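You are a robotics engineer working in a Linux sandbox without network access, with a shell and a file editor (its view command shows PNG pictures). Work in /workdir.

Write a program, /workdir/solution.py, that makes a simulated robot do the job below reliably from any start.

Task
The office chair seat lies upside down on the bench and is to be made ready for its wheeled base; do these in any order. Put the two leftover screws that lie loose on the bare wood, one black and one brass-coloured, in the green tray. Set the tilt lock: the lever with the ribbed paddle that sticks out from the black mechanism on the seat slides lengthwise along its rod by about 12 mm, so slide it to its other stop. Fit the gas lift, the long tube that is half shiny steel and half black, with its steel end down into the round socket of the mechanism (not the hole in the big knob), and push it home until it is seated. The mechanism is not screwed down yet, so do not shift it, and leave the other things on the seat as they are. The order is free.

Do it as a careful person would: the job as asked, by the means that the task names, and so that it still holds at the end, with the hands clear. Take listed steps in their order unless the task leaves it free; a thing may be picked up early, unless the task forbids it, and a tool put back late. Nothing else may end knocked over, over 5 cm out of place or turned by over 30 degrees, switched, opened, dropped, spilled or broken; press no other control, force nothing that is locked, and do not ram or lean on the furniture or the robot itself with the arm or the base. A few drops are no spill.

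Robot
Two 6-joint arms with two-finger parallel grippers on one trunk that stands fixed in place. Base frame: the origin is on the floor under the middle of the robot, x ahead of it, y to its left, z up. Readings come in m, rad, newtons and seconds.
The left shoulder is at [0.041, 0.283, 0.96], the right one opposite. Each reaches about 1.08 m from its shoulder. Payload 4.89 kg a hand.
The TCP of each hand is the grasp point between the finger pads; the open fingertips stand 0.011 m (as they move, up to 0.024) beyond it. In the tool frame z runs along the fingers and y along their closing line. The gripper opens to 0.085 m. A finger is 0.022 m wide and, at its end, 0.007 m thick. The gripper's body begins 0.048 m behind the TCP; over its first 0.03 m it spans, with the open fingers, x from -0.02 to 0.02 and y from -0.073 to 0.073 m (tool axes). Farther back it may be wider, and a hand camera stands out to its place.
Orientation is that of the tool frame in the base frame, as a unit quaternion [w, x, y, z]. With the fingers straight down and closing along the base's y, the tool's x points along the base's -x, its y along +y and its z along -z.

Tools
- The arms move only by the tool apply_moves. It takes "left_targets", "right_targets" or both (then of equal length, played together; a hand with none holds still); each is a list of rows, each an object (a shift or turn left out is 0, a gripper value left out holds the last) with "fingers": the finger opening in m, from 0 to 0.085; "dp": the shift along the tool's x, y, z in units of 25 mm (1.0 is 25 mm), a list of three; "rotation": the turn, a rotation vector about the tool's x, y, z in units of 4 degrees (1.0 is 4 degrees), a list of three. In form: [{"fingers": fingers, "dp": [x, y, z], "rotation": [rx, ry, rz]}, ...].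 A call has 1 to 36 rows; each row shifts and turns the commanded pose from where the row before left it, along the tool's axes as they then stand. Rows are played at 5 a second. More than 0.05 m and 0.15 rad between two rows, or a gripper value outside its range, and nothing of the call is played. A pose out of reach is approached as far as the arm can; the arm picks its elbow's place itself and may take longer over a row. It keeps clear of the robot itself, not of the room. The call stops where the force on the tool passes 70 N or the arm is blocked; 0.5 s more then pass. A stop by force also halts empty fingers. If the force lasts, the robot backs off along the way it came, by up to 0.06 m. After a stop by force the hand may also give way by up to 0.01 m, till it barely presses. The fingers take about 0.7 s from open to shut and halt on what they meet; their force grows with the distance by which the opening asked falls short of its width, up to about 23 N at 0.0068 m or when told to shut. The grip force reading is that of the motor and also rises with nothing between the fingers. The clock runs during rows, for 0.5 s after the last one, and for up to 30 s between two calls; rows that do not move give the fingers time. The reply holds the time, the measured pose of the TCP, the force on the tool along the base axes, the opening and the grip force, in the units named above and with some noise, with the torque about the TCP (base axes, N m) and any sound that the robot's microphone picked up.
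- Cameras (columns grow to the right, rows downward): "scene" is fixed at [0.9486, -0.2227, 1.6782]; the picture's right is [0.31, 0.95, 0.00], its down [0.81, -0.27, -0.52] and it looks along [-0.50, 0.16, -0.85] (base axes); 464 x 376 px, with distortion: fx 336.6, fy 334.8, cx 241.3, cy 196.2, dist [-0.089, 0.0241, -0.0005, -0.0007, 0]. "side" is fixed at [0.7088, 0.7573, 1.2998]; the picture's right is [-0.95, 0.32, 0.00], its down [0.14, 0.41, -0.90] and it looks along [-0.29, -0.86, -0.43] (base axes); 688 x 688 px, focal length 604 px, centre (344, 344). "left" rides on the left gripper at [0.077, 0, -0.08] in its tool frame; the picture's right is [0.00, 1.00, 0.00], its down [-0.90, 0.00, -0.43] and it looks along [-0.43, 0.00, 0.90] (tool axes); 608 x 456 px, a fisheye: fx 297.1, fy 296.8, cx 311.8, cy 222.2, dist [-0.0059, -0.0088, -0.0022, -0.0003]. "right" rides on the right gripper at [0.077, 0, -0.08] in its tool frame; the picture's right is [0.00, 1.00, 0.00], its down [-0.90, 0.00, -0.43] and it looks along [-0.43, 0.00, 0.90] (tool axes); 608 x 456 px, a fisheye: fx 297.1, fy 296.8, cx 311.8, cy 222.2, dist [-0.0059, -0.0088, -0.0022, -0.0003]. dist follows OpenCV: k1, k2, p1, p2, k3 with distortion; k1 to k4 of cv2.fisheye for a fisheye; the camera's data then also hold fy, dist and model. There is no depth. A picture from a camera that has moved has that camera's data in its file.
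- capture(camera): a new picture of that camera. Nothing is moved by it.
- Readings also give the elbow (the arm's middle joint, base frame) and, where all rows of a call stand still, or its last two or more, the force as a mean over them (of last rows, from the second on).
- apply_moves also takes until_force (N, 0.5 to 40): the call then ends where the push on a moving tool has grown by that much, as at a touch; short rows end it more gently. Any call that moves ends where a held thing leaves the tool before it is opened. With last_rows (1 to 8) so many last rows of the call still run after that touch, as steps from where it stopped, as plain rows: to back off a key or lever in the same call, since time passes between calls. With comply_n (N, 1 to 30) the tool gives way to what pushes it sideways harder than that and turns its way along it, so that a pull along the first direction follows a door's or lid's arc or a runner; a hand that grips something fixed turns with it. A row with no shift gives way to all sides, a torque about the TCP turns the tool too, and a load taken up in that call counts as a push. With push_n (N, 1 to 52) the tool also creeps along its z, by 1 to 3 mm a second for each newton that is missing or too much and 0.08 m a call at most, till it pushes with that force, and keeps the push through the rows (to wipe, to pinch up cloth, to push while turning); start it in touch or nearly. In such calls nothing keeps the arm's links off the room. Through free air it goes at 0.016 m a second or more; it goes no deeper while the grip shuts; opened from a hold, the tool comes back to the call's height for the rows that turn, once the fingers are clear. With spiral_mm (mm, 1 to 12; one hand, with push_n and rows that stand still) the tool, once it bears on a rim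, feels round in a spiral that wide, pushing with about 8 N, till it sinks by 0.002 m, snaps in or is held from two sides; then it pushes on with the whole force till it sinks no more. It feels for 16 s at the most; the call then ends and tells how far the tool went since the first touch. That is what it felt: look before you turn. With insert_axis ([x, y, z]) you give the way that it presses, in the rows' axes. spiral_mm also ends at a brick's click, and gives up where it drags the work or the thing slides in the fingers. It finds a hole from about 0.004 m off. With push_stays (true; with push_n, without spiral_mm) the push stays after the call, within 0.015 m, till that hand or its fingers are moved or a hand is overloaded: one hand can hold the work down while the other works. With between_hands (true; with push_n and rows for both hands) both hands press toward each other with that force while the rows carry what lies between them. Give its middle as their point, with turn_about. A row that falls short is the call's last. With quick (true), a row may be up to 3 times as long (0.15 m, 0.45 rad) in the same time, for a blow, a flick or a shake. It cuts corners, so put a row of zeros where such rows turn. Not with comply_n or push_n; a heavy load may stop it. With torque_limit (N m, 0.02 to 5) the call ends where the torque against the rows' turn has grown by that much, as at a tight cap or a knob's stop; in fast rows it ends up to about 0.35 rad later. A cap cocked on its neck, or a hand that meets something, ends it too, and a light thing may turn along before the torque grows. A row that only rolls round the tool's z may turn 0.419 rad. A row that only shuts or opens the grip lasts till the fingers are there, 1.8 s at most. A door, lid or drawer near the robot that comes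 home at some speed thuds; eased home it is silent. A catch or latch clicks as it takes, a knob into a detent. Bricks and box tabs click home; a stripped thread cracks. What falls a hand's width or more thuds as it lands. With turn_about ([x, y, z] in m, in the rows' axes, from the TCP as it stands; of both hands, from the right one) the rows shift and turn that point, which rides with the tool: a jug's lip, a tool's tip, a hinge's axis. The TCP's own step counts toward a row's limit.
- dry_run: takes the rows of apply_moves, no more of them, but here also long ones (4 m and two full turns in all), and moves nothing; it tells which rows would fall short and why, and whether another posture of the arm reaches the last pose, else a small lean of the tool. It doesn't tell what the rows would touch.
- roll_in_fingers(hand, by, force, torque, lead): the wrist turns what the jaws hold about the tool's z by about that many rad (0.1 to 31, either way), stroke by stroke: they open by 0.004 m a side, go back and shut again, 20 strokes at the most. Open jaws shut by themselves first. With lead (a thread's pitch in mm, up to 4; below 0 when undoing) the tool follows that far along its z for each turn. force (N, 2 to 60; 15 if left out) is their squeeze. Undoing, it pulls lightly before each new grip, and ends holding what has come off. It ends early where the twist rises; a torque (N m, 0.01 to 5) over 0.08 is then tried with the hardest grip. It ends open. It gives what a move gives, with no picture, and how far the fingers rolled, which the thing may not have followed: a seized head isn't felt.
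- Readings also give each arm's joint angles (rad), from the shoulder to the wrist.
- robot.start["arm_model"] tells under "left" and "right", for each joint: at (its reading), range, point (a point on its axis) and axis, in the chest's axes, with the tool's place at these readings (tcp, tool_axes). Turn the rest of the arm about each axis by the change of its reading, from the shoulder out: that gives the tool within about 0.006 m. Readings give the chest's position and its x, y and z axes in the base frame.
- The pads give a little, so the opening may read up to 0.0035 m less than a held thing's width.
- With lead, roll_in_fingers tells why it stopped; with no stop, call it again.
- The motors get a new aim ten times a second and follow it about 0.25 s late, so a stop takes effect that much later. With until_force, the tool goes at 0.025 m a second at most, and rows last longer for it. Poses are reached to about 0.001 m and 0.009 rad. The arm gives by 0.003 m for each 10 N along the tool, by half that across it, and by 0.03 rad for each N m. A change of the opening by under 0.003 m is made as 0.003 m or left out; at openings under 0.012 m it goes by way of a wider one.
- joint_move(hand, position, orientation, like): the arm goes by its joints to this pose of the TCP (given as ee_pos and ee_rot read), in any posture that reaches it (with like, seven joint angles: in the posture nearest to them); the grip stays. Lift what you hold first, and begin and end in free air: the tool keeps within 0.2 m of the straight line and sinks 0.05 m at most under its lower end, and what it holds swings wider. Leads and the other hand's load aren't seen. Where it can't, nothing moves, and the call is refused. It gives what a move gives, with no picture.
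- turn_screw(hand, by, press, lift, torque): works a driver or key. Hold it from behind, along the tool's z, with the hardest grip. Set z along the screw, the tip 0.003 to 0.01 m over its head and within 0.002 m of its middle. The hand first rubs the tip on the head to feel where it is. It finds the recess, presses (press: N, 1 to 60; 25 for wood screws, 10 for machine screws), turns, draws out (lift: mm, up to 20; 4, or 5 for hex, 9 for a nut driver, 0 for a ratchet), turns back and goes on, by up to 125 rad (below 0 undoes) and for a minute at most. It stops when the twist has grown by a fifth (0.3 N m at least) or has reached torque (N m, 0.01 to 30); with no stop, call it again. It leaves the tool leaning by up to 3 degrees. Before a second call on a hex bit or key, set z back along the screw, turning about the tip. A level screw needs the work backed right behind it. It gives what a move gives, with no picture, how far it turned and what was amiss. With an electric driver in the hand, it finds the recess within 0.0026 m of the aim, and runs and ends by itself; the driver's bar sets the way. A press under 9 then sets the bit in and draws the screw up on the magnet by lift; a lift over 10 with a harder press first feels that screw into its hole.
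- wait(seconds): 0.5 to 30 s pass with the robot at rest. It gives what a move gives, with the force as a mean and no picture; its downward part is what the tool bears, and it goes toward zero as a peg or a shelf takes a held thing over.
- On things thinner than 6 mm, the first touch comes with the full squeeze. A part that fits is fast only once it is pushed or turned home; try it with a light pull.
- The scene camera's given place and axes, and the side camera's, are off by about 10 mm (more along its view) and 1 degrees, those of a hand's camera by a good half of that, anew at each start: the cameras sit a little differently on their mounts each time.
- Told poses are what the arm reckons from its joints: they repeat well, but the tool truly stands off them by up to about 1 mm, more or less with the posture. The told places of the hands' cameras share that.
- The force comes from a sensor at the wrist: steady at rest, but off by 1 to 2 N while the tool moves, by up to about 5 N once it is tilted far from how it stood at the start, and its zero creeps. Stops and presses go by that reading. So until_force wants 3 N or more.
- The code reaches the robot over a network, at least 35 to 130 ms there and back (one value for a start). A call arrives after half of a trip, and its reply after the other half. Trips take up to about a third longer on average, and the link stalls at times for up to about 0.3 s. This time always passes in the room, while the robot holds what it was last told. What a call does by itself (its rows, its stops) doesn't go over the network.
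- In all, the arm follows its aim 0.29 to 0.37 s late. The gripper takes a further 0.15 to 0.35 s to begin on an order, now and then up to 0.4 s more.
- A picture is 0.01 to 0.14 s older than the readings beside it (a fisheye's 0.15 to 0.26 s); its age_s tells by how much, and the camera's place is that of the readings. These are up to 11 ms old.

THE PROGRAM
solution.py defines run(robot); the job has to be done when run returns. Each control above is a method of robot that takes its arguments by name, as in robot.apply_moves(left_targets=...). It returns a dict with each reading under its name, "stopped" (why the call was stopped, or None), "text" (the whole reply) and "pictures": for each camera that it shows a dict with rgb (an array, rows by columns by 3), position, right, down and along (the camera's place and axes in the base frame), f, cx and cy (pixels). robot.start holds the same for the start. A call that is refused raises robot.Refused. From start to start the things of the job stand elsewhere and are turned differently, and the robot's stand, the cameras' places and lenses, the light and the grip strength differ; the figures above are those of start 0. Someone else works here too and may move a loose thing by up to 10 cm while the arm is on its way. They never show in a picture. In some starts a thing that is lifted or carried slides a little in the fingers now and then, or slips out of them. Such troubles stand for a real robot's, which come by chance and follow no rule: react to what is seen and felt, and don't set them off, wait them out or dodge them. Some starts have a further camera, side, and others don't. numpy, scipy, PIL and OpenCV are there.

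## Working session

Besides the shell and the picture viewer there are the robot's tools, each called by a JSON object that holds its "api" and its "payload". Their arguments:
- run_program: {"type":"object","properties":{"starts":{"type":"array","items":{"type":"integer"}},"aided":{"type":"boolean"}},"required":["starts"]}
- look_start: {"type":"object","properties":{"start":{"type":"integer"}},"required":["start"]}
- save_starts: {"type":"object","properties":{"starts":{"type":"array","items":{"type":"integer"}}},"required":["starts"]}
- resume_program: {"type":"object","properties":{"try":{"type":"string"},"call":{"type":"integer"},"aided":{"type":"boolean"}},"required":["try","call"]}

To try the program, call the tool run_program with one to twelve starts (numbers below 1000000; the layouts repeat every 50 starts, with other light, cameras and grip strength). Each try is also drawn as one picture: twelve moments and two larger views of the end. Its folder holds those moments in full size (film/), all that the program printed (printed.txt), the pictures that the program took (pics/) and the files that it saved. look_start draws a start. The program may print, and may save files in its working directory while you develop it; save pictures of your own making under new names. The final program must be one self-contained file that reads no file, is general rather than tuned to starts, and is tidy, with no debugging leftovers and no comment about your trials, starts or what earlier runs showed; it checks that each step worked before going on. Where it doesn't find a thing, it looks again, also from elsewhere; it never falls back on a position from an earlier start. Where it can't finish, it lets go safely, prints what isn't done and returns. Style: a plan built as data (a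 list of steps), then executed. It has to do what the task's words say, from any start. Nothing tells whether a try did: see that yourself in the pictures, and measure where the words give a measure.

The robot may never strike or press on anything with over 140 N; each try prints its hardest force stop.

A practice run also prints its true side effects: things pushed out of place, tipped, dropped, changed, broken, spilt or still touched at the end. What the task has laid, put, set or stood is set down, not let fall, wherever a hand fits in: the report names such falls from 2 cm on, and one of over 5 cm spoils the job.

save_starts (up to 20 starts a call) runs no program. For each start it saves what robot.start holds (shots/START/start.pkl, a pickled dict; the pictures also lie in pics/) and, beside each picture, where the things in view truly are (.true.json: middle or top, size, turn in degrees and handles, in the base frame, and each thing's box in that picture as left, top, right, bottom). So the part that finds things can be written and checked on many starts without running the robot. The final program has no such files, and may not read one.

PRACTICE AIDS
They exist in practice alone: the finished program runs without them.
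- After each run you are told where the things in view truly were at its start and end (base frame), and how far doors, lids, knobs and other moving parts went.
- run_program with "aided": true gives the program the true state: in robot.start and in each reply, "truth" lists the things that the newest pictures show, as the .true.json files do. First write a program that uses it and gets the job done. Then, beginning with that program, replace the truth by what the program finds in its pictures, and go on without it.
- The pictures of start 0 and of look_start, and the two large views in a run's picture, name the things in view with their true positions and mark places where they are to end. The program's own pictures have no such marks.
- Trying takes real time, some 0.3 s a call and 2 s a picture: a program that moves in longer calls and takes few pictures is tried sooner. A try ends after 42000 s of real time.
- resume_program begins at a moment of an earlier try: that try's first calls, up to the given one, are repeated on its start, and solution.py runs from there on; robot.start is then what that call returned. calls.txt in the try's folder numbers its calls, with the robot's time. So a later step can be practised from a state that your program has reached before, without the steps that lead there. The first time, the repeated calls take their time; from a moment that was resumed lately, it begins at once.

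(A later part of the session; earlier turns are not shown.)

View /workdir/runs/045_start3339/film.png

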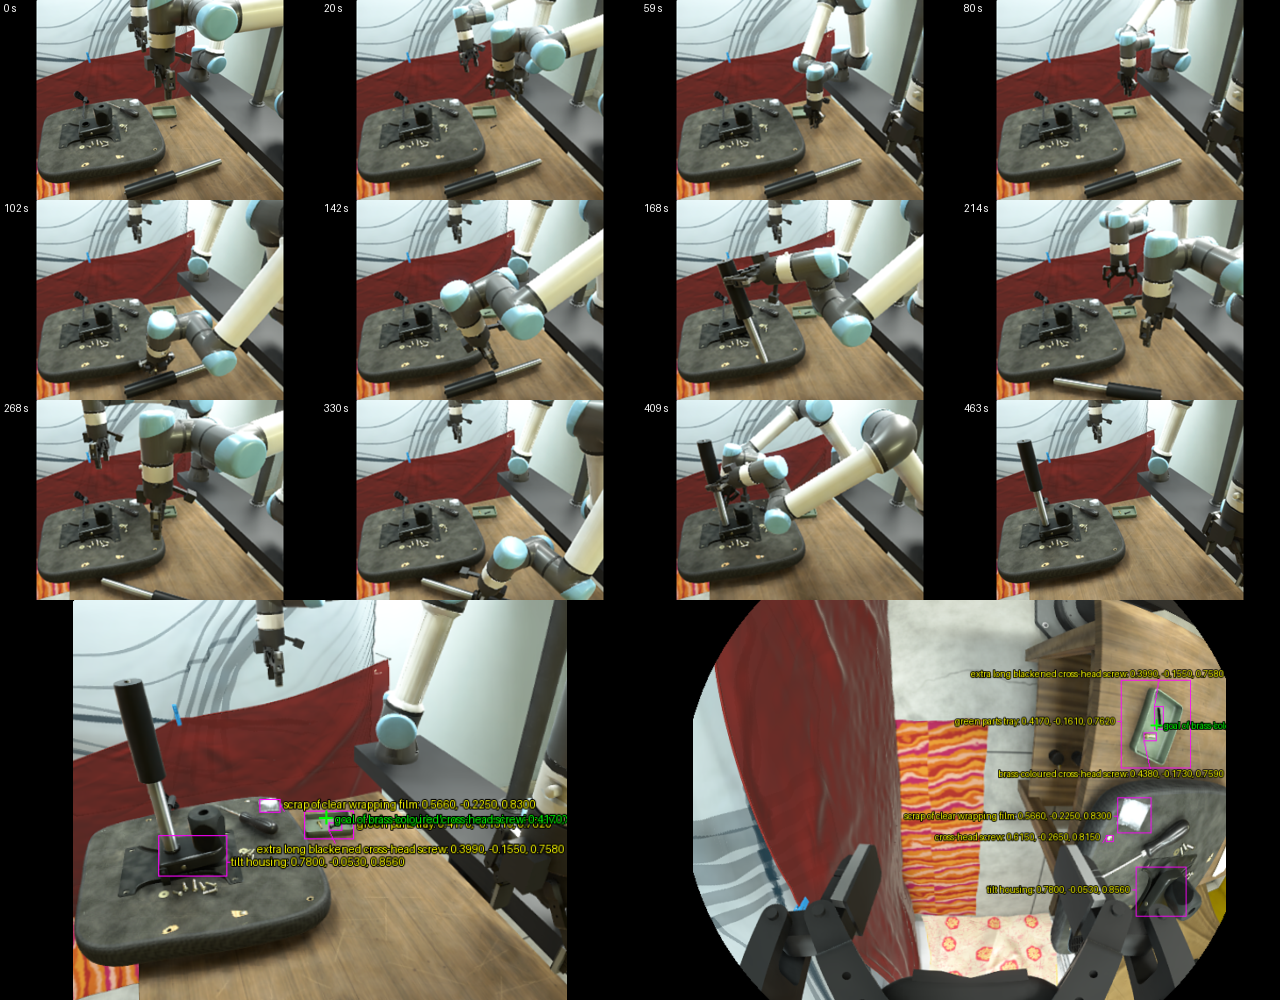

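```bash
cd /workdir && cat src/h_lift.py
```

```text
# ---------------------------------------------------------------- the job: gas lift and tilt lock

LIFT_WEIGHT, GRIP_ON_SLEEVE, GRIP_LEAN = 9.7, 0.022, 20
SLEEVE_OPENING, STEEL_OPENING = 0.07, 0.046
TIP_HOVER, BORE_DEPTH = 0.045, 0.031
SEAT_CROSSING = (-0.17, 0.24, -0.01)
PECKS = [0 * UP] + [0.0013 * heading(angle) for angle in (60, 240, 120, 300, 0, 180)]


class Fitting:
    """The left hand brings the gas lift by its sleeve and then holds the mechanism down through it; the right one does the rest."""

    def __init__(self, place):
        self.place = place
        self.arms = place.arms
        self.mechanism = None
        self.tip = self.axis = None
        self.hemmed_in = False
        self.hanging = 0.0
        self.lever_start = None

    def on_mechanism(self, x, y, z):
        """A point given in the mechanism's axes, from the middle of the socket's rim."""
        return self.mechanism.at + turn(UP, self.mechanism.angle) @ [x, y, z]

    def tip_place(self):
        place, rot = self.arms.pose("left")
        return place + rot @ self.tip

    def depth(self):
        return self.mechanism.at[2] - self.tip_place()[2]

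    def push(self):
        """How hard the left hand pushes the lift down, beyond letting it rest by its weight."""
        return self.arms.force("left")[2] - self.hanging - LIFT_WEIGHT

    def upright_pose(self, tip):
        """The left hand's pose that holds the lift plumb with its lower end at tip."""
        rot = tool(self.mechanism.angle - 31, GRIP_LEAN - 90)
        rot = Rotation.align_vectors([UP], [rot @ self.axis])[0].as_matrix() @ rot
        return tip - rot @ self.tip, rot

    def check_held(self):
        """See that the sleeve is in the fingers, and follow the lift if it has slid along in them; tells by how much."""
        if abs(self.arms.width("left") - 2 * SLEEVE_RADIUS) > 0.006:
            raise Trouble("the gas lift's sleeve is not in the fingers")
        axis = self.arms.pose("left")[1] @ self.axis
        slid, score = find_shoulder(self.place.look("left"), self.tip_place() + axis * STEEL_LENGTH, axis)
        log("held", slid, score)
        if score < 0.25:
            raise Trouble("the gas lift is not seen to be held near its middle")
        if abs(slid) > 0.005:
            self.tip = self.tip + self.axis * slid
            self.place.load.way_back[:] = [(place - rot @ self.axis * slid, rot) for place, rot in self.place.load.way_back]
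        return slid

    def stand_in_socket(self):
        self.bring(self.pick())
        self.bring(self.way_over_seat(self.tip_place()))
        self.bring([self.upright_pose(self.on_mechanism(0, 0, TIP_HOVER))])
        for _ in range(3):
            self.line_up()
            if any(self.enter(offset) for offset in PECKS):
                self.place.load = None
                return
            self.arms.go("left", self.upright_pose(self.on_mechanism(0, 0, TIP_HOVER)), stride=0.01)
        raise Trouble("the gas lift does not enter the socket")

    @staticmethod
    def grasp_pose(lift):
        return lift.at + heading(lift.angle) * GRIP_ON_SLEEVE, tool(wrap(lift.angle), GRIP_LEAN)

    def ways_upright(self, lift, grasp):
        """Paths that stand the lift up over the strip of bench that it lay on, first those from which a fall would end there."""
        axis, shares = heading(lift.angle), np.linspace(0.25, 1, 4)
        start = lift.at - axis * STEEL_LENGTH
        swing = yaw_of(self.upright_pose(start)[1]) - wrap(lift.angle)
        for advance, swung in itertools.product((0.06, 0.11, 0.16, 0.22, 0.3), (0 * shares, shares ** 2, shares)):
            rots = [turn(UP, swing * part) @ turn(heading(lift.angle - 90), 90 * share) @ grasp[1] for share, part in zip(shares, swung)]
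            yield [(start + axis * advance * share - rot @ self.tip, rot) for share, rot in zip(shares, rots)]

    def way_over_seat(self, tip):
        """The path that takes the upright lift from tip low over the seat, to the side of the socket that is free of the knob."""
        edge = self.on_mechanism(*SEAT_CROSSING)
        return [self.upright_pose(point) for point in (at_height(tip, edge[2]), edge, self.on_mechanism(0, 0.12, TIP_HOVER))]

    def choose_way(self):
        """A way to stand the lift up, if the hand has room to take its sleeve and to follow one."""
        scene = self.place.scene
        room, hand, grasp = scene.room("lift"), hand_points(SLEEVE_OPENING), self.grasp_pose(scene.lift)
        if self.hemmed_in or clearance(room, hand, [grasp]) < 0.001:
            return None
        self.axis = grasp[1].T @ heading(scene.lift.angle)
        self.tip = -self.axis * (STEEL_LENGTH + GRIP_ON_SLEEVE)
        core = self.tip + np.linspace(0, STEEL_LENGTH + SLEEVE_LENGTH, 30)[:, None] * self.axis
        for path in self.ways_upright(scene.lift, grasp):
            poses, onward = poses_along(path, 0.015, 0.1), self.way_over_seat(path[-1][0] + path[-1][1] @ self.tip)
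            if (clearance(room, core, poses) > STEEL_RADIUS and clearance(room, hand, poses) > 0.003
                    and self.arms.can_follow("left", self.place.way_to("left", grasp) + [grasp] + path + onward)):
                log("way", path[-1][0], yaw_of(path[-1][1]))
                return [(grasp[0] + UP * 0.01, grasp[1])] + path
        return None

    def choose_drag(self):
        """A free place to take the steel, as near the sleeve as may be, and a shift from there onto bare wood."""
        scene = self.place.scene
        lift, room, narrow, wide = scene.lift, scene.room("lift"), hand_points(STEEL_OPENING), hand_points(SLEEVE_OPENING)
        axis, side = heading(lift.angle), heading(lift.angle + 90)
        options = []
        for station, lean, across in itertools.product(np.arange(0.03, 0.18, 0.015), (0, -20), (0.06, -0.06, 0.09, -0.09)):
            pose, moved = (lift.at - axis * station + UP * 0.009, tool(wrap(lift.angle), lean)), lift._replace(at=lift.at + side * across)
            free = clearance(room, narrow, [(pose[0] + side * part, pose[1]) for part in np.linspace(0, across, 5)])
            bare = scene.is_bare(moved.at + np.linspace(-STEEL_LENGTH, SLEEVE_LENGTH, 40)[:, None] * axis).mean()
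            gained = min(clearance(room, wide, [self.grasp_pose(moved)]), 0.015)
            if free > 0.004 and bare > 0.8 and gained > 0.004:
                options.append((station + abs(across) - 5 * (min(free, 0.012) + gained) - bare, pose, side * across))
        for _, pose, shift in sorted(options, key=lambda option: option[0])[:10]:
            if self.arms.can_follow("left", self.place.way_to("left", pose) + [pose, (pose[0] + shift, pose[1])]):
                return pose, shift
        return None

    def take(self, pose, opening, radius):
        """See from above that the lift still lies there, and shut the fingers on its part of that radius, and on nothing else."""
        scene = self.place.scene
        view = self.place.look("left", *self.place.way_to("left", self.grasp_pose(scene.lift)), opening=WIDE_OPEN)
        lift = find_lift([view], around(scene.lift.at, 0.3), scene.bench)
        log("lift close", lift, (lift.at - scene.lift.at) * 1000, pose[0])
        if lift.score < 0.35 or np.linalg.norm(lift.at - scene.lift.at) > 0.008 or abs(wrap(lift.angle - scene.lift.angle)) > 5:
            raise Trouble("the gas lift is no longer where it was")
        self.arms.go("left", self.place.above(pose, HOVER_HEIGHT - 0.005), opening=opening)
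        self.hemmed_in = radius == SLEEVE_RADIUS
        if self.place.lower("left", pose, 0.1, 0.005) > 0.004:
            raise Trouble("something is in the way to the gas lift")
        self.arms.grip(["left"], 0.0)
        self.place.load = Load("left", [pose], opening)
        log("taken", self.arms.width("left"))
        if not -0.005 < self.arms.width("left") - 2 * radius < 0.0016:
            raise Trouble("what is in the fingers is not just the gas lift")
        self.hemmed_in = False

    def draw_clear(self):
        """Drag the lift by its steel, away from whatever leaves the hand no room."""
        self.hemmed_in = False
        drag = self.choose_drag()
        log("drag", drag)
        if not drag:
            raise Trouble("there is no room to take the gas lift")
        pose, shift = drag
        self.take(pose, STEEL_OPENING, STEEL_RADIUS)
        self.arms.feel("left", shift, 15)
        log("dragged", (self.arms.place("left") - pose[0]) * 1000, self.arms.width("left"), self.arms.force("left"))
        self.place.load.way_back[:] = [self.arms.pose("left")]
        self.place.put_back()

    def pick(self):
        """Take the lift off the bench by its sleeve; gives the path that stands it up."""
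        for _ in range(3):
            scene = self.place.current_scene()
            if not (scene.lift and scene.mechanism):
                raise Trouble("the gas lift or the mechanism is not to be seen")
            self.mechanism = scene.mechanism
            self.place.park("right")
            path = self.choose_way()
            if path:
                self.take(self.grasp_pose(scene.lift), SLEEVE_OPENING, SLEEVE_RADIUS)
                if abs(self.check_held()) > 0.012:
                    raise Trouble("the gas lift is not held where it was meant to be")
                return path
            self.draw_clear()
        raise Trouble("there is no room to stand the gas lift up")

    def bring(self, path):
        self.place.carry(path, swing=0.1)
        self.check_held()

    def socket_views(self):
        yaws = sorted(self.mechanism.angle + np.array([37, 86]), key=lambda yaw: abs(yaw - yaw_of(self.arms.pose("right")[1])))
        return [self.place.look("right", facing(self.on_mechanism(0, 0, 0.055), 0.24, yaw, -36), opening=WIDE_OPEN) for yaw in yaws]

    def sight_lift(self):
        """See the tube and the socket together from two sides, so that the camera's own errors drop out."""
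        views = self.socket_views()
        self.check_held()
        tip, axis, score = find_tube(views, self.tip_place())
        rims = [find_socket(view, self.mechanism.at) for view in views]
        log("tube", (tip - self.tip_place()) * 1000, axis, score, [((rim.at - self.mechanism.at) * 1000, rim.score) for rim in rims])
        if score < 0.15 or min(rim.score for rim in rims) < 0.25:
            raise Trouble("the gas lift's end and the socket are not to be seen together")
        sides = np.array([np.cross(UP, view.place - rim.at) for view, rim in zip(views, rims)] + [UP])
        socket = np.linalg.solve(sides, [side @ rim.at for side, rim in zip(sides, rims + rims[:1])])
        place, rot = self.arms.pose("left")
        self.mechanism, self.tip, self.axis = self.mechanism._replace(at=socket), rot.T @ (tip - place), rot.T @ axis
        log("socket", socket, "tip", tip)

    def line_up(self):
        for _ in range(4):
            self.sight_lift()
            off = np.linalg.norm((self.tip_place() - self.mechanism.at)[:2])
            lean = np.linalg.norm((self.arms.pose("left")[1] @ self.axis)[:2])
            if off < 0.005 and lean < 0.02:
                break
            self.arms.go("left", self.upright_pose(self.on_mechanism(0, 0, TIP_HOVER)), stride=0.01, swing=0.04)
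        self.arms.go("left", self.upright_pose(self.on_mechanism(0, 0, 0.004)), stride=0.008, swing=0.04)
        self.hanging = self.arms.force("left")[2]

    def enter(self, offset):
        """Lower the lift that much off the socket's middle; tells whether it went down the bore."""
        for _ in range(4):
            miss = self.mechanism.at + offset - self.tip_place()
            log("miss", miss * 1000)
            if np.linalg.norm(miss[:2]) < 0.0003 and abs(miss[2]) < 0.005:
                break
            self.arms.shift(["left"], miss, 0.004)
        self.arms.feel("left", UP * -(BORE_DEPTH + 0.035), 4, 0.002)
        self.check_held()
        log("entered", offset, (self.tip_place() - self.mechanism.at) * 1000, self.push())
        if self.depth() > 0.02:
            return True
        self.arms.shift(["left"], UP * self.depth(), 0.004)
        return False

    def press(self, force, most=0.016):
        """Bring the left hand's push on the lift to that force."""
        gone = 0.0
        for _ in range(12):
            step = np.clip((force - self.push()) / 2500, -0.003, 0.003)
            if abs(force - self.push()) < 1.5 or abs(gone + step) > most:
                break
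            self.arms.shift(["left"], UP * -step)
            gone += step
            log("press", step, self.push(), self.depth())

    def push_home(self):
        """With the lift resting in the bore, the right hand takes the steel and both push until it snaps in."""
        self.press(2)
        rot = tool(self.mechanism.angle + 86, -60)
        steel = self.on_mechanism(0, 0, 0.097)
        before = steel - rot[:, 2] * 0.08, rot
        self.arms.go("right", before, opening=0.055)
        self.arms.go("right", (steel, rot), stride=0.015)
        unloaded = self.arms.force("right")
        self.arms.snapped = False
        self.arms.grip(["right"], 0.0)
        log("steel", self.arms.width("right"), self.arms.force("right") - unloaded, self.arms.force("left"))
        if abs(self.arms.width("right") - 2 * STEEL_RADIUS) < 0.005:
            for _ in range(16):
                if self.arms.snapped or self.push() + (self.arms.force("right") - unloaded)[2] > 46:
                    break
                self.arms.shift(HANDS, UP * -0.001)
                log("push", self.push(), self.arms.force("right") - unloaded, self.depth())
        self.arms.grip(["right"], 0.055)
        self.arms.go("right", before, stride=0.02)
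        self.press(0)
        self.press(-LIFT_WEIGHT - 5, most=0.011)
        fast = self.push() < -LIFT_WEIGHT - 3
        log("pulled", self.push(), self.depth())
        self.press(0)
        if not fast:
            raise Trouble("the gas lift is not fast in the socket")

    def rod_pose(self, hub, rod_bearing):
        """The right hand's pose on the rod next to the hub, leaning away from the paddle."""
        axis = heading(rod_bearing)
        rot = turn(axis, -18) @ tool(rod_bearing)
        return hub + axis * 0.02 - rot[:, 2] * 0.008, rot

    def sight_lever(self):
        """The lever, and how far it stands from the middle of its travel toward the mechanism."""
        halfway = self.on_mechanism(*HUB_HALFWAY)
        place, rot = self.rod_pose(halfway, self.mechanism.angle + 88)
        lever = find_lever(self.place.look("right", (place - rot[:, 2] * 0.1, rot), opening=0.06), self.mechanism)
        log("lever", lever, (lever.at - halfway) * 1000)
        if lever.score < 0.1:
            raise Trouble("the lever is not to be seen")
        return lever, (lever.at - halfway) @ heading(self.mechanism.angle + 90)

    def slide_lever(self):
        lever, before = self.sight_lever()
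        if self.lever_start is None:
            self.lever_start = before
        sign = -np.sign(self.lever_start)
        way, left_to_go = sign * heading(self.mechanism.angle + 90), LEVER_TRAVEL - sign * (before - self.lever_start)
        self.press(15)
        place, rot = self.rod_pose(lever.at, lever.angle)
        self.arms.go("right", (place - rot[:, 2] * 0.04, rot), opening=0.036)
        self.arms.feel("right", rot[:, 2] * 0.04, 4)
        unloaded = self.arms.force("right")
        self.arms.grip(["right"], 0.0)
        gripped = self.arms.place("right")
        log("rod", self.arms.width("right"), (gripped - place) * 1000, self.arms.force("right") - unloaded)
        for _ in range(24 if abs(self.arms.width("right") - 2 * ROD_RADIUS) < 0.004 else 0):
            self.arms.shift(["right"], way * 0.001)
            gone, force = (self.arms.place("right") - gripped) @ way, (unloaded - self.arms.force("right")) @ way
            log("slide", round(gone * 1000, 1), round(force, 1), self.arms.force("right") - unloaded, self.arms.force("left"))
            if force > (6 if gone > left_to_go - 0.002 else 18):
                break
        self.arms.grip(["right"], 0.036)
        self.press(0)
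        if sign * (self.sight_lever()[1] - self.lever_start) < LEVER_TRAVEL - 0.002:
            raise Trouble("the lever has not reached its other stop")

    def back_off(self):
        """Draw the right hand back if it is at the mechanism, and ease the left hand's push."""
        place, rot = self.arms.pose("right")
        if self.arms.width("right") < 0.035:
            self.arms.grip(["right"], self.arms.width("right") + 0.028)
        if self.arms.width("right") < WIDE_OPEN - 0.01:
            self.arms.travel({"right": [(place - rot[:, 2] * 0.08, rot)]}, stride=0.02)
        self.ease()

    def ease(self):
        if self.arms.width("left") < WIDE_OPEN - 0.01:
            self.press(0)

    def let_go(self):
        """Take the left hand off the lift, and see that the lift stays plumb."""
        self.ease()
        self.arms.grip(["left"], WIDE_OPEN)
        place, rot = self.arms.pose("left")
        away = np.linalg.norm((place - self.mechanism.at)[:2])
        self.arms.go("left", (place - rot[:, 2] * (0.14 - away), rot), stride=0.02)
        _, axis, score = find_tube(self.socket_views(), self.mechanism.at)
        log("standing", axis, score)
        if score < 0.15 or np.linalg.norm(axis[:2]) > np.radians(2.5):
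            raise Trouble("the gas lift is not seen to stand plumb")
```

```bash
cd /workdir && cat src/a_head.py src/b_motion.py src/i_plan.py
```

```text
"""Make an upturned office chair seat ready for its base: stow two screws, fit the gas lift, set the tilt lock."""
import itertools
from collections import namedtuple
from contextlib import suppress
from functools import partial

import cv2
import numpy as np
from scipy import ndimage
from scipy.optimize import least_squares
from scipy.spatial.transform import Rotation

HANDS = ("left", "right")
UP = np.array([0.0, 0.0, 1.0])


class Trouble(Exception):
    """A step could not be carried out as meant."""


# ---------------------------------------------------------------- motion

CAMERA_IN_TOOL = np.array([0.077, 0.0, -0.08])
CAMERA_LOOKS = np.array([-0.43, 0.0, 0.903])
WIDE_OPEN = 0.085


def other(hand):
    return HANDS[hand == "left"]


def turn(axis, degrees):
    return Rotation.from_rotvec(np.radians(degrees) * np.asarray(axis, float)).as_matrix()


def tool(yaw, lean=0.0):
    """Fingers down; the camera faces the bearing yaw, and a negative lean swings the fingers that way."""
    return turn(UP, yaw) @ turn([0, 1, 0], 180 + lean)


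def yaw_of(rot):
    return np.degrees(np.arctan2(-rot[0, 1], rot[1, 1]))


def bearing(vector):
    return np.degrees(np.arctan2(vector[1], vector[0]))


def heading(degrees):
    return np.array([np.cos(np.radians(degrees)), np.sin(np.radians(degrees)), 0.0])


def wrap(degrees, period=360):
    return (degrees + period / 2) % period - period / 2


def unit(vector):
    return vector / np.linalg.norm(vector)


def at_height(points, z):
    return points * np.array([1, 1, 0]) + UP * z


def facing(target, distance, yaw, lean):
    """The tool pose whose camera looks straight at target from that distance."""
    rot = tool(yaw, lean)
    return target - rot @ (CAMERA_LOOKS * distance + CAMERA_IN_TOOL), rot


def poses_along(path, stride, swing):
    """The path in short steps; the yaw never crosses 180 degrees, so the wrist does not wind up."""
    poses = [path[0]]
    for (p0, r0), (p1, r1) in zip(path, path[1:]):
        yaw0, yaw1 = yaw_of(r0), yaw_of(r1)
        base = turn(UP, -yaw0) @ r0
        tilt = Rotation.from_matrix(base.T @ turn(UP, -yaw1) @ r1).as_rotvec(degrees=True)
        angle = np.radians(abs(yaw1 - yaw0) + np.linalg.norm(tilt))
        count = int(np.ceil(max(np.linalg.norm(p1 - p0) / stride, angle / swing)))
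        poses += [(p0 + share * (p1 - p0), turn(UP, yaw0 + share * (yaw1 - yaw0)) @ base @ turn(tilt, share))
                  for share in np.linspace(0, 1, count + 1)[1:]]
    return poses


def rows_along(path, stride, swing):
    poses = poses_along(path, stride, swing)
    return [{"dp": list(r0.T @ (p1 - p0) / 0.025), "rotation": list(Rotation.from_matrix(r0.T @ r1).as_rotvec(degrees=True) / 4)}
            for (p0, r0), (p1, r1) in zip(poses, poses[1:])]


class Arms:
    """The two arms with their latest readings."""

    def __init__(self, robot):
        self.robot = robot
        self.reply = robot.start
        self.snapped = False

    def pose(self, hand):
        w, x, y, z = self.reply[hand + "_ee_rot"]
        return np.array(self.reply[hand + "_ee_pos"]), Rotation.from_quat([x, y, z, w]).as_matrix()

    def place(self, hand):
        return self.pose(hand)[0]

    def force(self, hand):
        return np.array(self.reply.get(hand + "_mean force", self.reply[hand + "_force"]))

    def width(self, hand):
        return self.reply[hand + "_grip_width"]

    def play(self, rows, rest=3, **options):
        """Play each hand's rows together and then stand still; tells why it was stopped, if it was."""
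        count = max(map(len, rows.values())) + rest
        padded = {hand: own + [{}] * (count - len(own)) for hand, own in rows.items()}
        for part in np.array_split(np.arange(count), -(-count // 36)):
            targets = {hand + "_targets": own[part[0]:part[-1] + 1] for hand, own in padded.items()}
            self.reply = self.robot.apply_moves(**targets, **options)
            self.snapped |= any(line.startswith("heard") and "snap" in line for line in self.reply["text"].splitlines())
            log(*[line for line in self.reply["text"].splitlines() if line.startswith("heard")], only=True)
            if self.reply["stopped"]:
                log("stopped:", self.reply["stopped"], self.reply["time"], self.place("left"), self.place("right"), self.width("left"), self.width("right"))
                break
        return self.reply["stopped"]

    def rest(self):
        self.play({"left": []})

    def can_follow(self, hand, path):
        rows = rows_along([self.pose(hand)] + list(path), 0.3, 0.6)
        try:
            return "every row is in reach" in self.robot.dry_run(**{hand + "_targets": rows})["text"]
        except self.robot.Refused:
            return False

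    def travel(self, paths, stride=0.04, swing=0.14, opening=None):
        """Take each hand through its poses, in free air; tells what kept them from arriving, if anything did."""
        rows = {hand: rows_along([self.pose(hand)] + list(path), stride, swing) for hand, path in paths.items()}
        if opening is not None:
            rows = {hand: [{**row, "fingers": opening} for row in own] for hand, own in rows.items()}
        stopped = self.play(rows)
        if stopped:
            self.rest()
            return stopped
        return "out of reach" if any(np.linalg.norm(self.place(hand) - path[-1][0]) > 0.015 for hand, path in paths.items()) else None

    def go(self, hand, *path, **options):
        hindrance = self.travel({hand: path}, **options)
        if hindrance:
            raise Trouble(f"the {hand} hand did not get to {np.round(path[-1][0], 3)} ({hindrance})")

    def shift(self, hands, vector, stride=0.02, **options):
        """Shift the commanded poses by a base-frame vector, whatever load the hands bear."""
        count = int(np.ceil(np.linalg.norm(vector) / stride)) or 1
        return self.play({hand: [{"dp": list(self.pose(hand)[1].T @ vector / count / 0.025)}] * count
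                          for hand in hands}, **options)

    def feel(self, hand, vector, force, stride=0.004):
        """Shift slowly until something pushes back; tells whether it did."""
        touched = self.shift([hand], vector, stride, rest=0, until_force=force)
        self.rest()
        return bool(touched)

    def grip(self, hands, opening):
        self.play({hand: [{"fingers": opening}] for hand in hands}, rest=5)


# ---------------------------------------------------------------- the plan

Step = namedtuple("Step", "what do recover tries after", defaults=[None])


def make_plan(place):
    screws, fitting = Screws(place), Fitting(place)
    standing = "stand the gas lift in the socket"
    return [
        Step("put the black screw in the tray", partial(screws.stow, "black"), place.put_back, 8),
        Step("put the brass screw in the tray", partial(screws.stow, "brass"), place.put_back, 8),
        Step(standing, fitting.stand_in_socket, place.put_back, 7),
        Step("push the gas lift home", fitting.push_home, fitting.back_off, 4, after=standing),
        Step("slide the tilt lock", fitting.slide_lever, fitting.back_off, 3, after=standing),
        Step("let go of the gas lift", fitting.let_go, fitting.back_off, 2, after=standing),
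        Step("take the right hand away", partial(place.park, "right"), place.arms.rest, 2),
        Step("take the left hand away", partial(place.park, "left"), place.arms.rest, 2),
    ]


def carry_out(step, mishaps):
    """Try the step until its own checks pass; tells whether they did."""
    for _ in range(step.tries):
        try:
            log("==", step.what)
            step.do()
            return True
        except mishaps as mishap:
            print(f"{step.what}: {mishap}")
            log("TROUBLE", type(mishap).__name__, mishap)
            with suppress(*mishaps):
                step.recover()
    return False


def run(robot):
    mishaps = (Trouble, robot.Refused, ValueError, IndexError, cv2.error)
    undone = []
    for step in make_plan(Workplace(robot)):
        if step.after in undone or not carry_out(step, mishaps):
            undone.append(step.what)
    print("not done: " + "; ".join(undone) if undone else "all done")
```

```bash
cd /workdir && cat src/g_job.py
```

```text
# ---------------------------------------------------------------- the job: looking

# Where both hands stop to take pictures of the whole bench: x, y, z, yaw, lean.
SURVEY = [
    {"left": (0.60, 0.28, 1.05, 0, 0), "right": (0.70, -0.10, 1.12, 0, 0)},
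    {"left": (0.42, 0.28, 1.00, 0, 20), "right": (0.80, -0.20, 1.10, 80, -15)},
    {"left": (0.45, 0.28, 0.98, -70, -25), "right": (0.55, -0.25, 1.02, 60, -20)},
    {"left": (0.78, 0.12, 1.10, -70, -10), "right": (0.38, -0.18, 1.00, 0, 20)},
    {"left": (0.42, 0.08, 1.00, 50, 15), "right": (0.45, -0.25, 1.00, -50, 10)},
    {"left": (0.50, 0.30, 1.00, 130, 0), "right": (0.48, -0.04, 1.00, -130, 0)},
    {"left": (0.68, 0.48, 1.05, 100, 0), "right": (0.40, -0.10, 0.98, -90, 0)},
    {"left": (0.45, 0.55, 1.03, 10, 0), "right": (0.44, -0.14, 1.00, 10, 10)},
]
PARKED = {"left": (np.array([0.45, 0.52, 1.08]), tool(0)), "right": (np.array([0.45, -0.52, 1.08]), tool(0))}
CRUISE_HEIGHT, HOVER_HEIGHT = 0.25, 0.145
EMPTY = 0.0015

Load = namedtuple("Load", "hand way_back opening")


class Workplace:
    """The robot at the bench: what it knows of the scene, and how it looks and gets out of trouble."""

    def __init__(self, robot):
        self.robot = robot
        self.arms = Arms(robot)
        self.mounts = dict.fromkeys(HANDS, np.zeros(6))
        self.wood = {}
        self.scene = None
        self.stale = True
        self.surveys = 0
        self.load = None

    def picture(self, hand):
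        picture = self.robot.capture(camera=hand)["pictures"][hand]
        return View(picture, hand, self.arms.width(hand), self.mounts[hand])

    def look(self, hand, *path, **options):
        if path:
            self.arms.go(hand, *path, **options)
        view = self.picture(hand)
        classify(view, self.wood[hand])
        return view

    def survey(self):
        """Look over the whole bench, each time from other sides."""
        twist = (0, 25, -25)[self.surveys % 3]
        self.surveys += 1
        views = []
        for stop in SURVEY:
            self.arms.travel({hand: [(np.array([x, y, z]), tool(np.clip(yaw + twist, -130, 130), lean))]
                              for hand, (x, y, z, yaw, lean) in stop.items()}, opening=WIDE_OPEN)
            views += [self.picture(hand) for hand in HANDS]
        self.mounts, texture = calibrate(views)
        bench = bench_level(texture)
        for hand in HANDS:
            own = [view for view in views if view.hand == hand]
            self.wood[hand] = wood_colour(own, texture[abs(texture[:, 2] - bench) < 0.003])
            for view in own:
                classify(view, self.wood[hand])
        self.scene, self.stale = Scene(views, bench), False
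        log("scene", bench, self.scene.tray, self.scene.lift, self.scene.mechanism, self.scene.screws)

    def current_scene(self):
        if self.stale:
            self.survey()
        return self.scene

    def above(self, pose, height):
        return at_height(pose[0], self.scene.bench + height), pose[1]

    def way_up(self, hand):
        here = self.arms.pose(hand)
        return [self.above(here, CRUISE_HEIGHT)] if self.scene and here[0][2] < self.scene.bench + CRUISE_HEIGHT - 0.02 else []

    def way_to(self, hand, pose):
        """The path over everything on the bench to where the hand hovers above the pose."""
        return self.way_up(hand) + [self.above(pose, CRUISE_HEIGHT), self.above(pose, HOVER_HEIGHT)]

    def park(self, hand):
        if np.linalg.norm(self.arms.place(hand) - PARKED[hand][0]) > 0.02:
            self.arms.go(hand, *self.way_up(hand), PARKED[hand])

    def lower(self, hand, pose, last, stride=0.003):
        """Straight down to the pose, feeling for anything in the way over the last stretch; tells how far short it ended."""
        self.arms.go(hand, (pose[0] + UP * last, pose[1]), stride=0.02)
        self.arms.feel(hand, pose[0] - self.arms.place(hand), 4, stride)
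        return self.arms.place(hand)[2] - pose[0][2]

    def carry(self, path, **options):
        """Take the laden hand along the path, which then is part of its way back."""
        self.load.way_back[:0] = path[::-1]
        self.arms.go(self.load.hand, *path, stride=0.025, **options)

    def put_back(self):
        """Lay whatever a hand carries back where it was taken from, raise the hands, and trust the scene no longer."""
        self.stale = True
        if self.load:
            (hand, path, opening), self.load = self.load, None
            nearest = np.argmin([np.linalg.norm(place - self.arms.place(hand)) for place, _ in path])
            for pose in path[nearest:-1]:
                if self.arms.width(hand) > EMPTY:
                    self.arms.travel({hand: [pose]}, stride=0.025, swing=0.1)
            if self.arms.width(hand) > EMPTY:
                self.arms.feel(hand, path[-1][0] - self.arms.place(hand), 4)
            self.arms.grip([hand], opening)
        for hand in HANDS:
            if self.way_up(hand):
                self.arms.travel({hand: self.way_up(hand)})


# ---------------------------------------------------------------- the job: screws

PICK_OPENING, RELEASE_OPENING = 0.03, 0.022
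TRAY_PUSH = 0.034
LEANS = (0, 15, -15, 30, -30)


class Screws:
    """Takes the loose screws to the tray."""

    def __init__(self, place):
        self.place = place
        self.arms = place.arms
        self.stowed = []
        self.tried = []
        self.tray_pushed = False

    def stow(self, kind):
        scene = self.place.current_scene()
        if not scene.tray:
            raise Trouble("the tray is not to be seen")
        hand = "right"
        if scene.screws[kind]:
            hand, ends = self.pick(kind)
            self.lay_down(kind, hand, ends)
        if not self.lies_in_tray(kind, hand):
            raise Trouble(f"the {kind} screw is not to be seen in the tray")

    def grasp_pose(self, screw, yaw, lean):
        """The fingertips reach the bench beside a lying screw, and halfway down a standing one."""
        rot = tool(yaw, lean)
        tips = block([-0.011, 0.011], [0], [fingertip_reach(0.006)])
        height = self.place.scene.bench + (0.013 if screw.upright else 0.001) - lowest(tips, rot)
        pinch = rot[:, 2] * (tips[0, 2] - (0.012 if screw.upright else 0.004))
        return at_height(screw.at - pinch, height), rot

    def times_tried(self, pose):
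        return sum(np.linalg.norm(pose[0] - place) < 0.012 and np.trace(rot.T @ pose[1]) > 2.85 for place, rot in self.tried)

    def choose_grasp(self, kind):
        scene = self.place.scene
        screw, room, points = scene.screws[kind], scene.room(kind), hand_points(PICK_OPENING)
        yaws = ([(yaw, 0) for yaw in range(-150, 151, 15)] if screw.upright else
                [(wrap(screw.angle + flip + skew), skew) for flip in (0, 180) for skew in (0, 18, -18)])
        nearer = "left" if screw.at[1] > 0.15 else "right"
        options = []
        for (yaw, skew), lean, hand in itertools.product(yaws, LEANS, HANDS):
            pose = self.grasp_pose(screw, yaw, lean)
            free = clearance(room, points, [pose])
            if free > 0:
                cost = abs(lean) / 60 + abs(skew) / 30 + abs(yaw) / 200 + (hand != nearer) - 120 * min(free, 0.02)
                options.append((cost + 2 * self.times_tried(pose), hand, yaw, lean))
        for _, hand, yaw, lean in sorted(options)[:30]:
            self.place.park(other(hand))
            pose = self.grasp_pose(screw, yaw, lean)
            over_tray = self.place.above((scene.tray.at, tool(0)), HOVER_HEIGHT)
            if self.arms.can_follow(hand, self.place.way_to(hand, pose) + [pose, over_tray]):
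                return hand, yaw, lean
        return None

    def choose_push(self, kind):
        """A pose with the fingers just inside one wall of the tray, and the way through that wall which best frees the screw."""
        scene = self.place.scene
        tray, room, points = scene.tray, scene.room("tray"), hand_points(PICK_OPENING)
        gap = beside(scene.screws[kind].at, TRAY_SHAPE, tray.at, tray.angle)
        options = []
        for quarter, flip in itertools.product(range(4), (0, 180)):
            angle, (deep, wide) = tray.angle + 90 * quarter, np.roll([TRAY_LENGTH / 2, TRAY_WIDTH / 2], quarter)
            way = heading(angle)
            gained = beside(scene.screws[kind].at, TRAY_SHAPE, tray.at + way * TRAY_PUSH, tray.angle) - gap
            front = tray.at + way * (deep + TRAY_PUSH) + np.linspace(-wide, wide, 15)[:, None] * heading(angle + 90)
            pose = at_height(tray.at + way * (deep - 0.024), scene.bench + 0.014 + fingertip_reach(PICK_OPENING)), tool(wrap(angle + flip))
            if (gap < 0.04 and gained > 0.015 and scene.is_bare(front).all() and room(at_height(front, scene.bench + CELL)).min() > 0.004
                    and clearance(room, points, [pose, (pose[0] + way * (TRAY_PUSH + 0.011), pose[1])]) > 0.003):
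                options.append((abs(wrap(angle + flip)) / 200 - 100 * gained, pose, way))
        for _, pose, way in sorted(options, key=lambda option: option[0]):
            if self.arms.can_follow("right", self.place.way_to("right", pose) + [pose, (pose[0] + way * TRAY_PUSH, pose[1])]):
                return pose, way
        return None

    def push_tray_off(self, kind):
        """Slide the tray a little away from a screw that lies against it; only once, so that it stays about in its place."""
        self.place.park("left")
        push = None if self.tray_pushed else self.choose_push(kind)
        log("push tray", push)
        if push:
            pose, way = push
            self.arms.go("right", *self.place.way_to("right", pose), opening=PICK_OPENING)
            if self.tray_is_below("right") and self.place.lower("right", pose, 0.04) < 0.004:
                self.tray_pushed = True
                self.arms.feel("right", way * (TRAY_PUSH + 0.011), 5)
                self.arms.shift(["right"], way * -0.008)

    def tray_is_below(self, hand):
        """Look whether the tray stands where it was thought to; if not, note its new place."""
        scene = self.place.scene
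        tray = find_tray([self.place.look(hand)], around(scene.tray.at, 0.22), scene.bench)
        log("tray", tray, (tray.at - scene.tray.at) * 1000)
        if np.linalg.norm(tray.at - scene.tray.at) < 0.008 and abs(wrap(tray.angle - scene.tray.angle, 180)) < 8:
            return True
        if tray.score < 0.3:
            raise Trouble("the tray is no longer where it was")
        scene.tray = tray
        return False

    def pick(self, kind):
        """Take the screw; gives the hand and the screw's ends in that hand's frame."""
        scene = self.place.scene
        screw, grasp = scene.screws[kind], self.choose_grasp(kind)
        if not grasp:
            self.push_tray_off(kind)
            raise Trouble(f"no hand fitted around the {kind} screw")
        hand, yaw, lean = grasp
        view = self.place.look(hand, *self.place.way_to(hand, self.grasp_pose(screw, yaw, lean)), opening=WIDE_OPEN)
        seen = find_screw([view], around(screw.at, 0.04), scene.bench, kind, 0.0007, scene.is_bare, scene.tray, stances=[screw.upright])
        log("close", kind, hand, yaw, lean, seen, (seen.at - screw.at) * 1000)
        if seen.score < 0.35 or np.linalg.norm(seen.at - screw.at) > 0.007:
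            raise Trouble(f"the {kind} screw is no longer where it was")
        screw = screw._replace(at=(screw.at + seen.at) / 2)
        pose = self.grasp_pose(screw, yaw, lean)
        self.tried.append(pose)
        self.arms.go(hand, self.place.above(pose, HOVER_HEIGHT - 0.01), opening=PICK_OPENING)
        if self.place.lower(hand, (pose[0] + UP * (0 if screw.upright else 0.004), pose[1]), 0.1, 0.005) > 0.004:
            raise Trouble(f"something is in the way to the {kind} screw")
        if not screw.upright:
            self.arms.feel(hand, UP * -0.009, 3, 0.001)
            log("touch", (self.arms.place(hand) - pose[0]) * 1000, self.arms.force(hand))
            self.arms.shift([hand], UP * 0.001)
        self.arms.grip([hand], 0.0)
        place, rot = self.arms.pose(hand)
        self.place.load = Load(hand, [(place, rot)], PICK_OPENING)
        log("gripped", self.arms.width(hand), (place - pose[0]) * 1000, self.arms.force(hand))
        if not EMPTY < self.arms.width(hand) < 0.016:
            raise Trouble(f"the fingers missed the {kind} screw")
        foot, length = at_height(screw.at, scene.bench), SCREW_LENGTH[kind]
        ends = [foot, foot + UP * length] if screw.upright else [foot + side * heading(yaw) * length / 2 for side in (-1, 1)]
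        return hand, (np.array(ends) - place) @ rot

    def choose_release(self, kind, hand, ends):
        """The way to a pose just over the tray's floor, beside what is there; a standing screw is tilted so that it lies down."""
        scene = self.place.scene
        here = self.arms.pose(hand)
        room, points = scene.room(kind), np.vstack([hand_points(RELEASE_OPENING), ends])
        axis = heading(scene.tray.angle)
        spot = scene.tray.at + axis * (-0.02 if self.stowed and self.stowed[-1] @ axis > 0 else 0.02)
        options = []
        for yaw, lean in itertools.product(range(-165, 166, 15), LEANS):
            rot = tool(yaw, lean)
            slant = np.degrees(np.arcsin(min(abs(unit(ends[1] - ends[0]) @ rot[2]), 1)))
            pose = at_height(spot - rot @ ends.mean(axis=0), scene.bench + TRAY_FLOOR + 0.004 - lowest(points, rot)), rot
            free = clearance(room, points, [pose])
            if free > 0.002:
                cost = abs(yaw - yaw_of(here[1])) / 200 + abs(lean) / 60 + slant / 100 + (slant > 65) - 150 * min(free, 0.014)
                options.append((cost, pose))
        for _, pose in sorted(options, key=lambda option: option[0])[:30]:
            path = carry_path(room, points, here, pose, scene.bench)
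            if path and self.arms.can_follow(hand, path + [pose]):
                return path, pose
        raise Trouble("the hand does not fit into the tray")

    def lay_down(self, kind, hand, ends):
        for _ in range(4):
            path, pose = self.choose_release(kind, hand, ends)
            self.place.carry(path)
            if self.arms.width(hand) < EMPTY:
                raise Trouble(f"the {kind} screw slipped out of the fingers")
            log("release", pose[0], yaw_of(pose[1]), pose[1][2, 2], len(path))
            if self.tray_is_below(hand):
                break
        else:
            raise Trouble("the tray was not found twice at the same place")
        self.arms.feel(hand, pose[0] - self.arms.place(hand), 4, 0.003)
        log("lowered", (self.arms.place(hand) - pose[0]) * 1000, self.arms.width(hand))
        if self.arms.place(hand)[2] - pose[0][2] > 0.016:
            raise Trouble("something is in the way to the tray's floor")
        self.arms.grip([hand], RELEASE_OPENING)
        self.place.load = None
        self.arms.go(hand, self.place.above(pose, HOVER_HEIGHT), stride=0.02)

    def lies_in_tray(self, kind, hand):
        """Look into the tray from two sides."""
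        scene = self.place.scene
        self.place.park(other(hand))
        views = []
        for yaw in np.clip(yaw_of(self.arms.pose(hand)[1]), -50, 50) + np.array([0, 50]):
            pose = facing(at_height(scene.tray.at, scene.bench), 0.25, yaw, 5)
            path = self.place.way_to(hand, pose)[:-1] if np.linalg.norm(self.arms.place(hand) - pose[0]) > 0.12 else []
            views.append(self.place.look(hand, *path, pose, opening=WIDE_OPEN))
        tray = find_tray(views, around(scene.tray.at, 0.2), scene.bench)
        screw = find_screw(views, around(tray.at, 0.09), scene.bench + TRAY_FLOOR, kind, 0.0007,
                           lambda points: beside(points, TRAY_SHAPE, tray.at, tray.angle) < -0.005, on_wood=False)
        log("in tray", kind, tray, screw)
        if tray.score < 0.35 or screw.score < 0.45:
            return False
        scene.tray, scene.screws[kind] = tray, None
        self.stowed.append(screw.at - tray.at)
        return True
```

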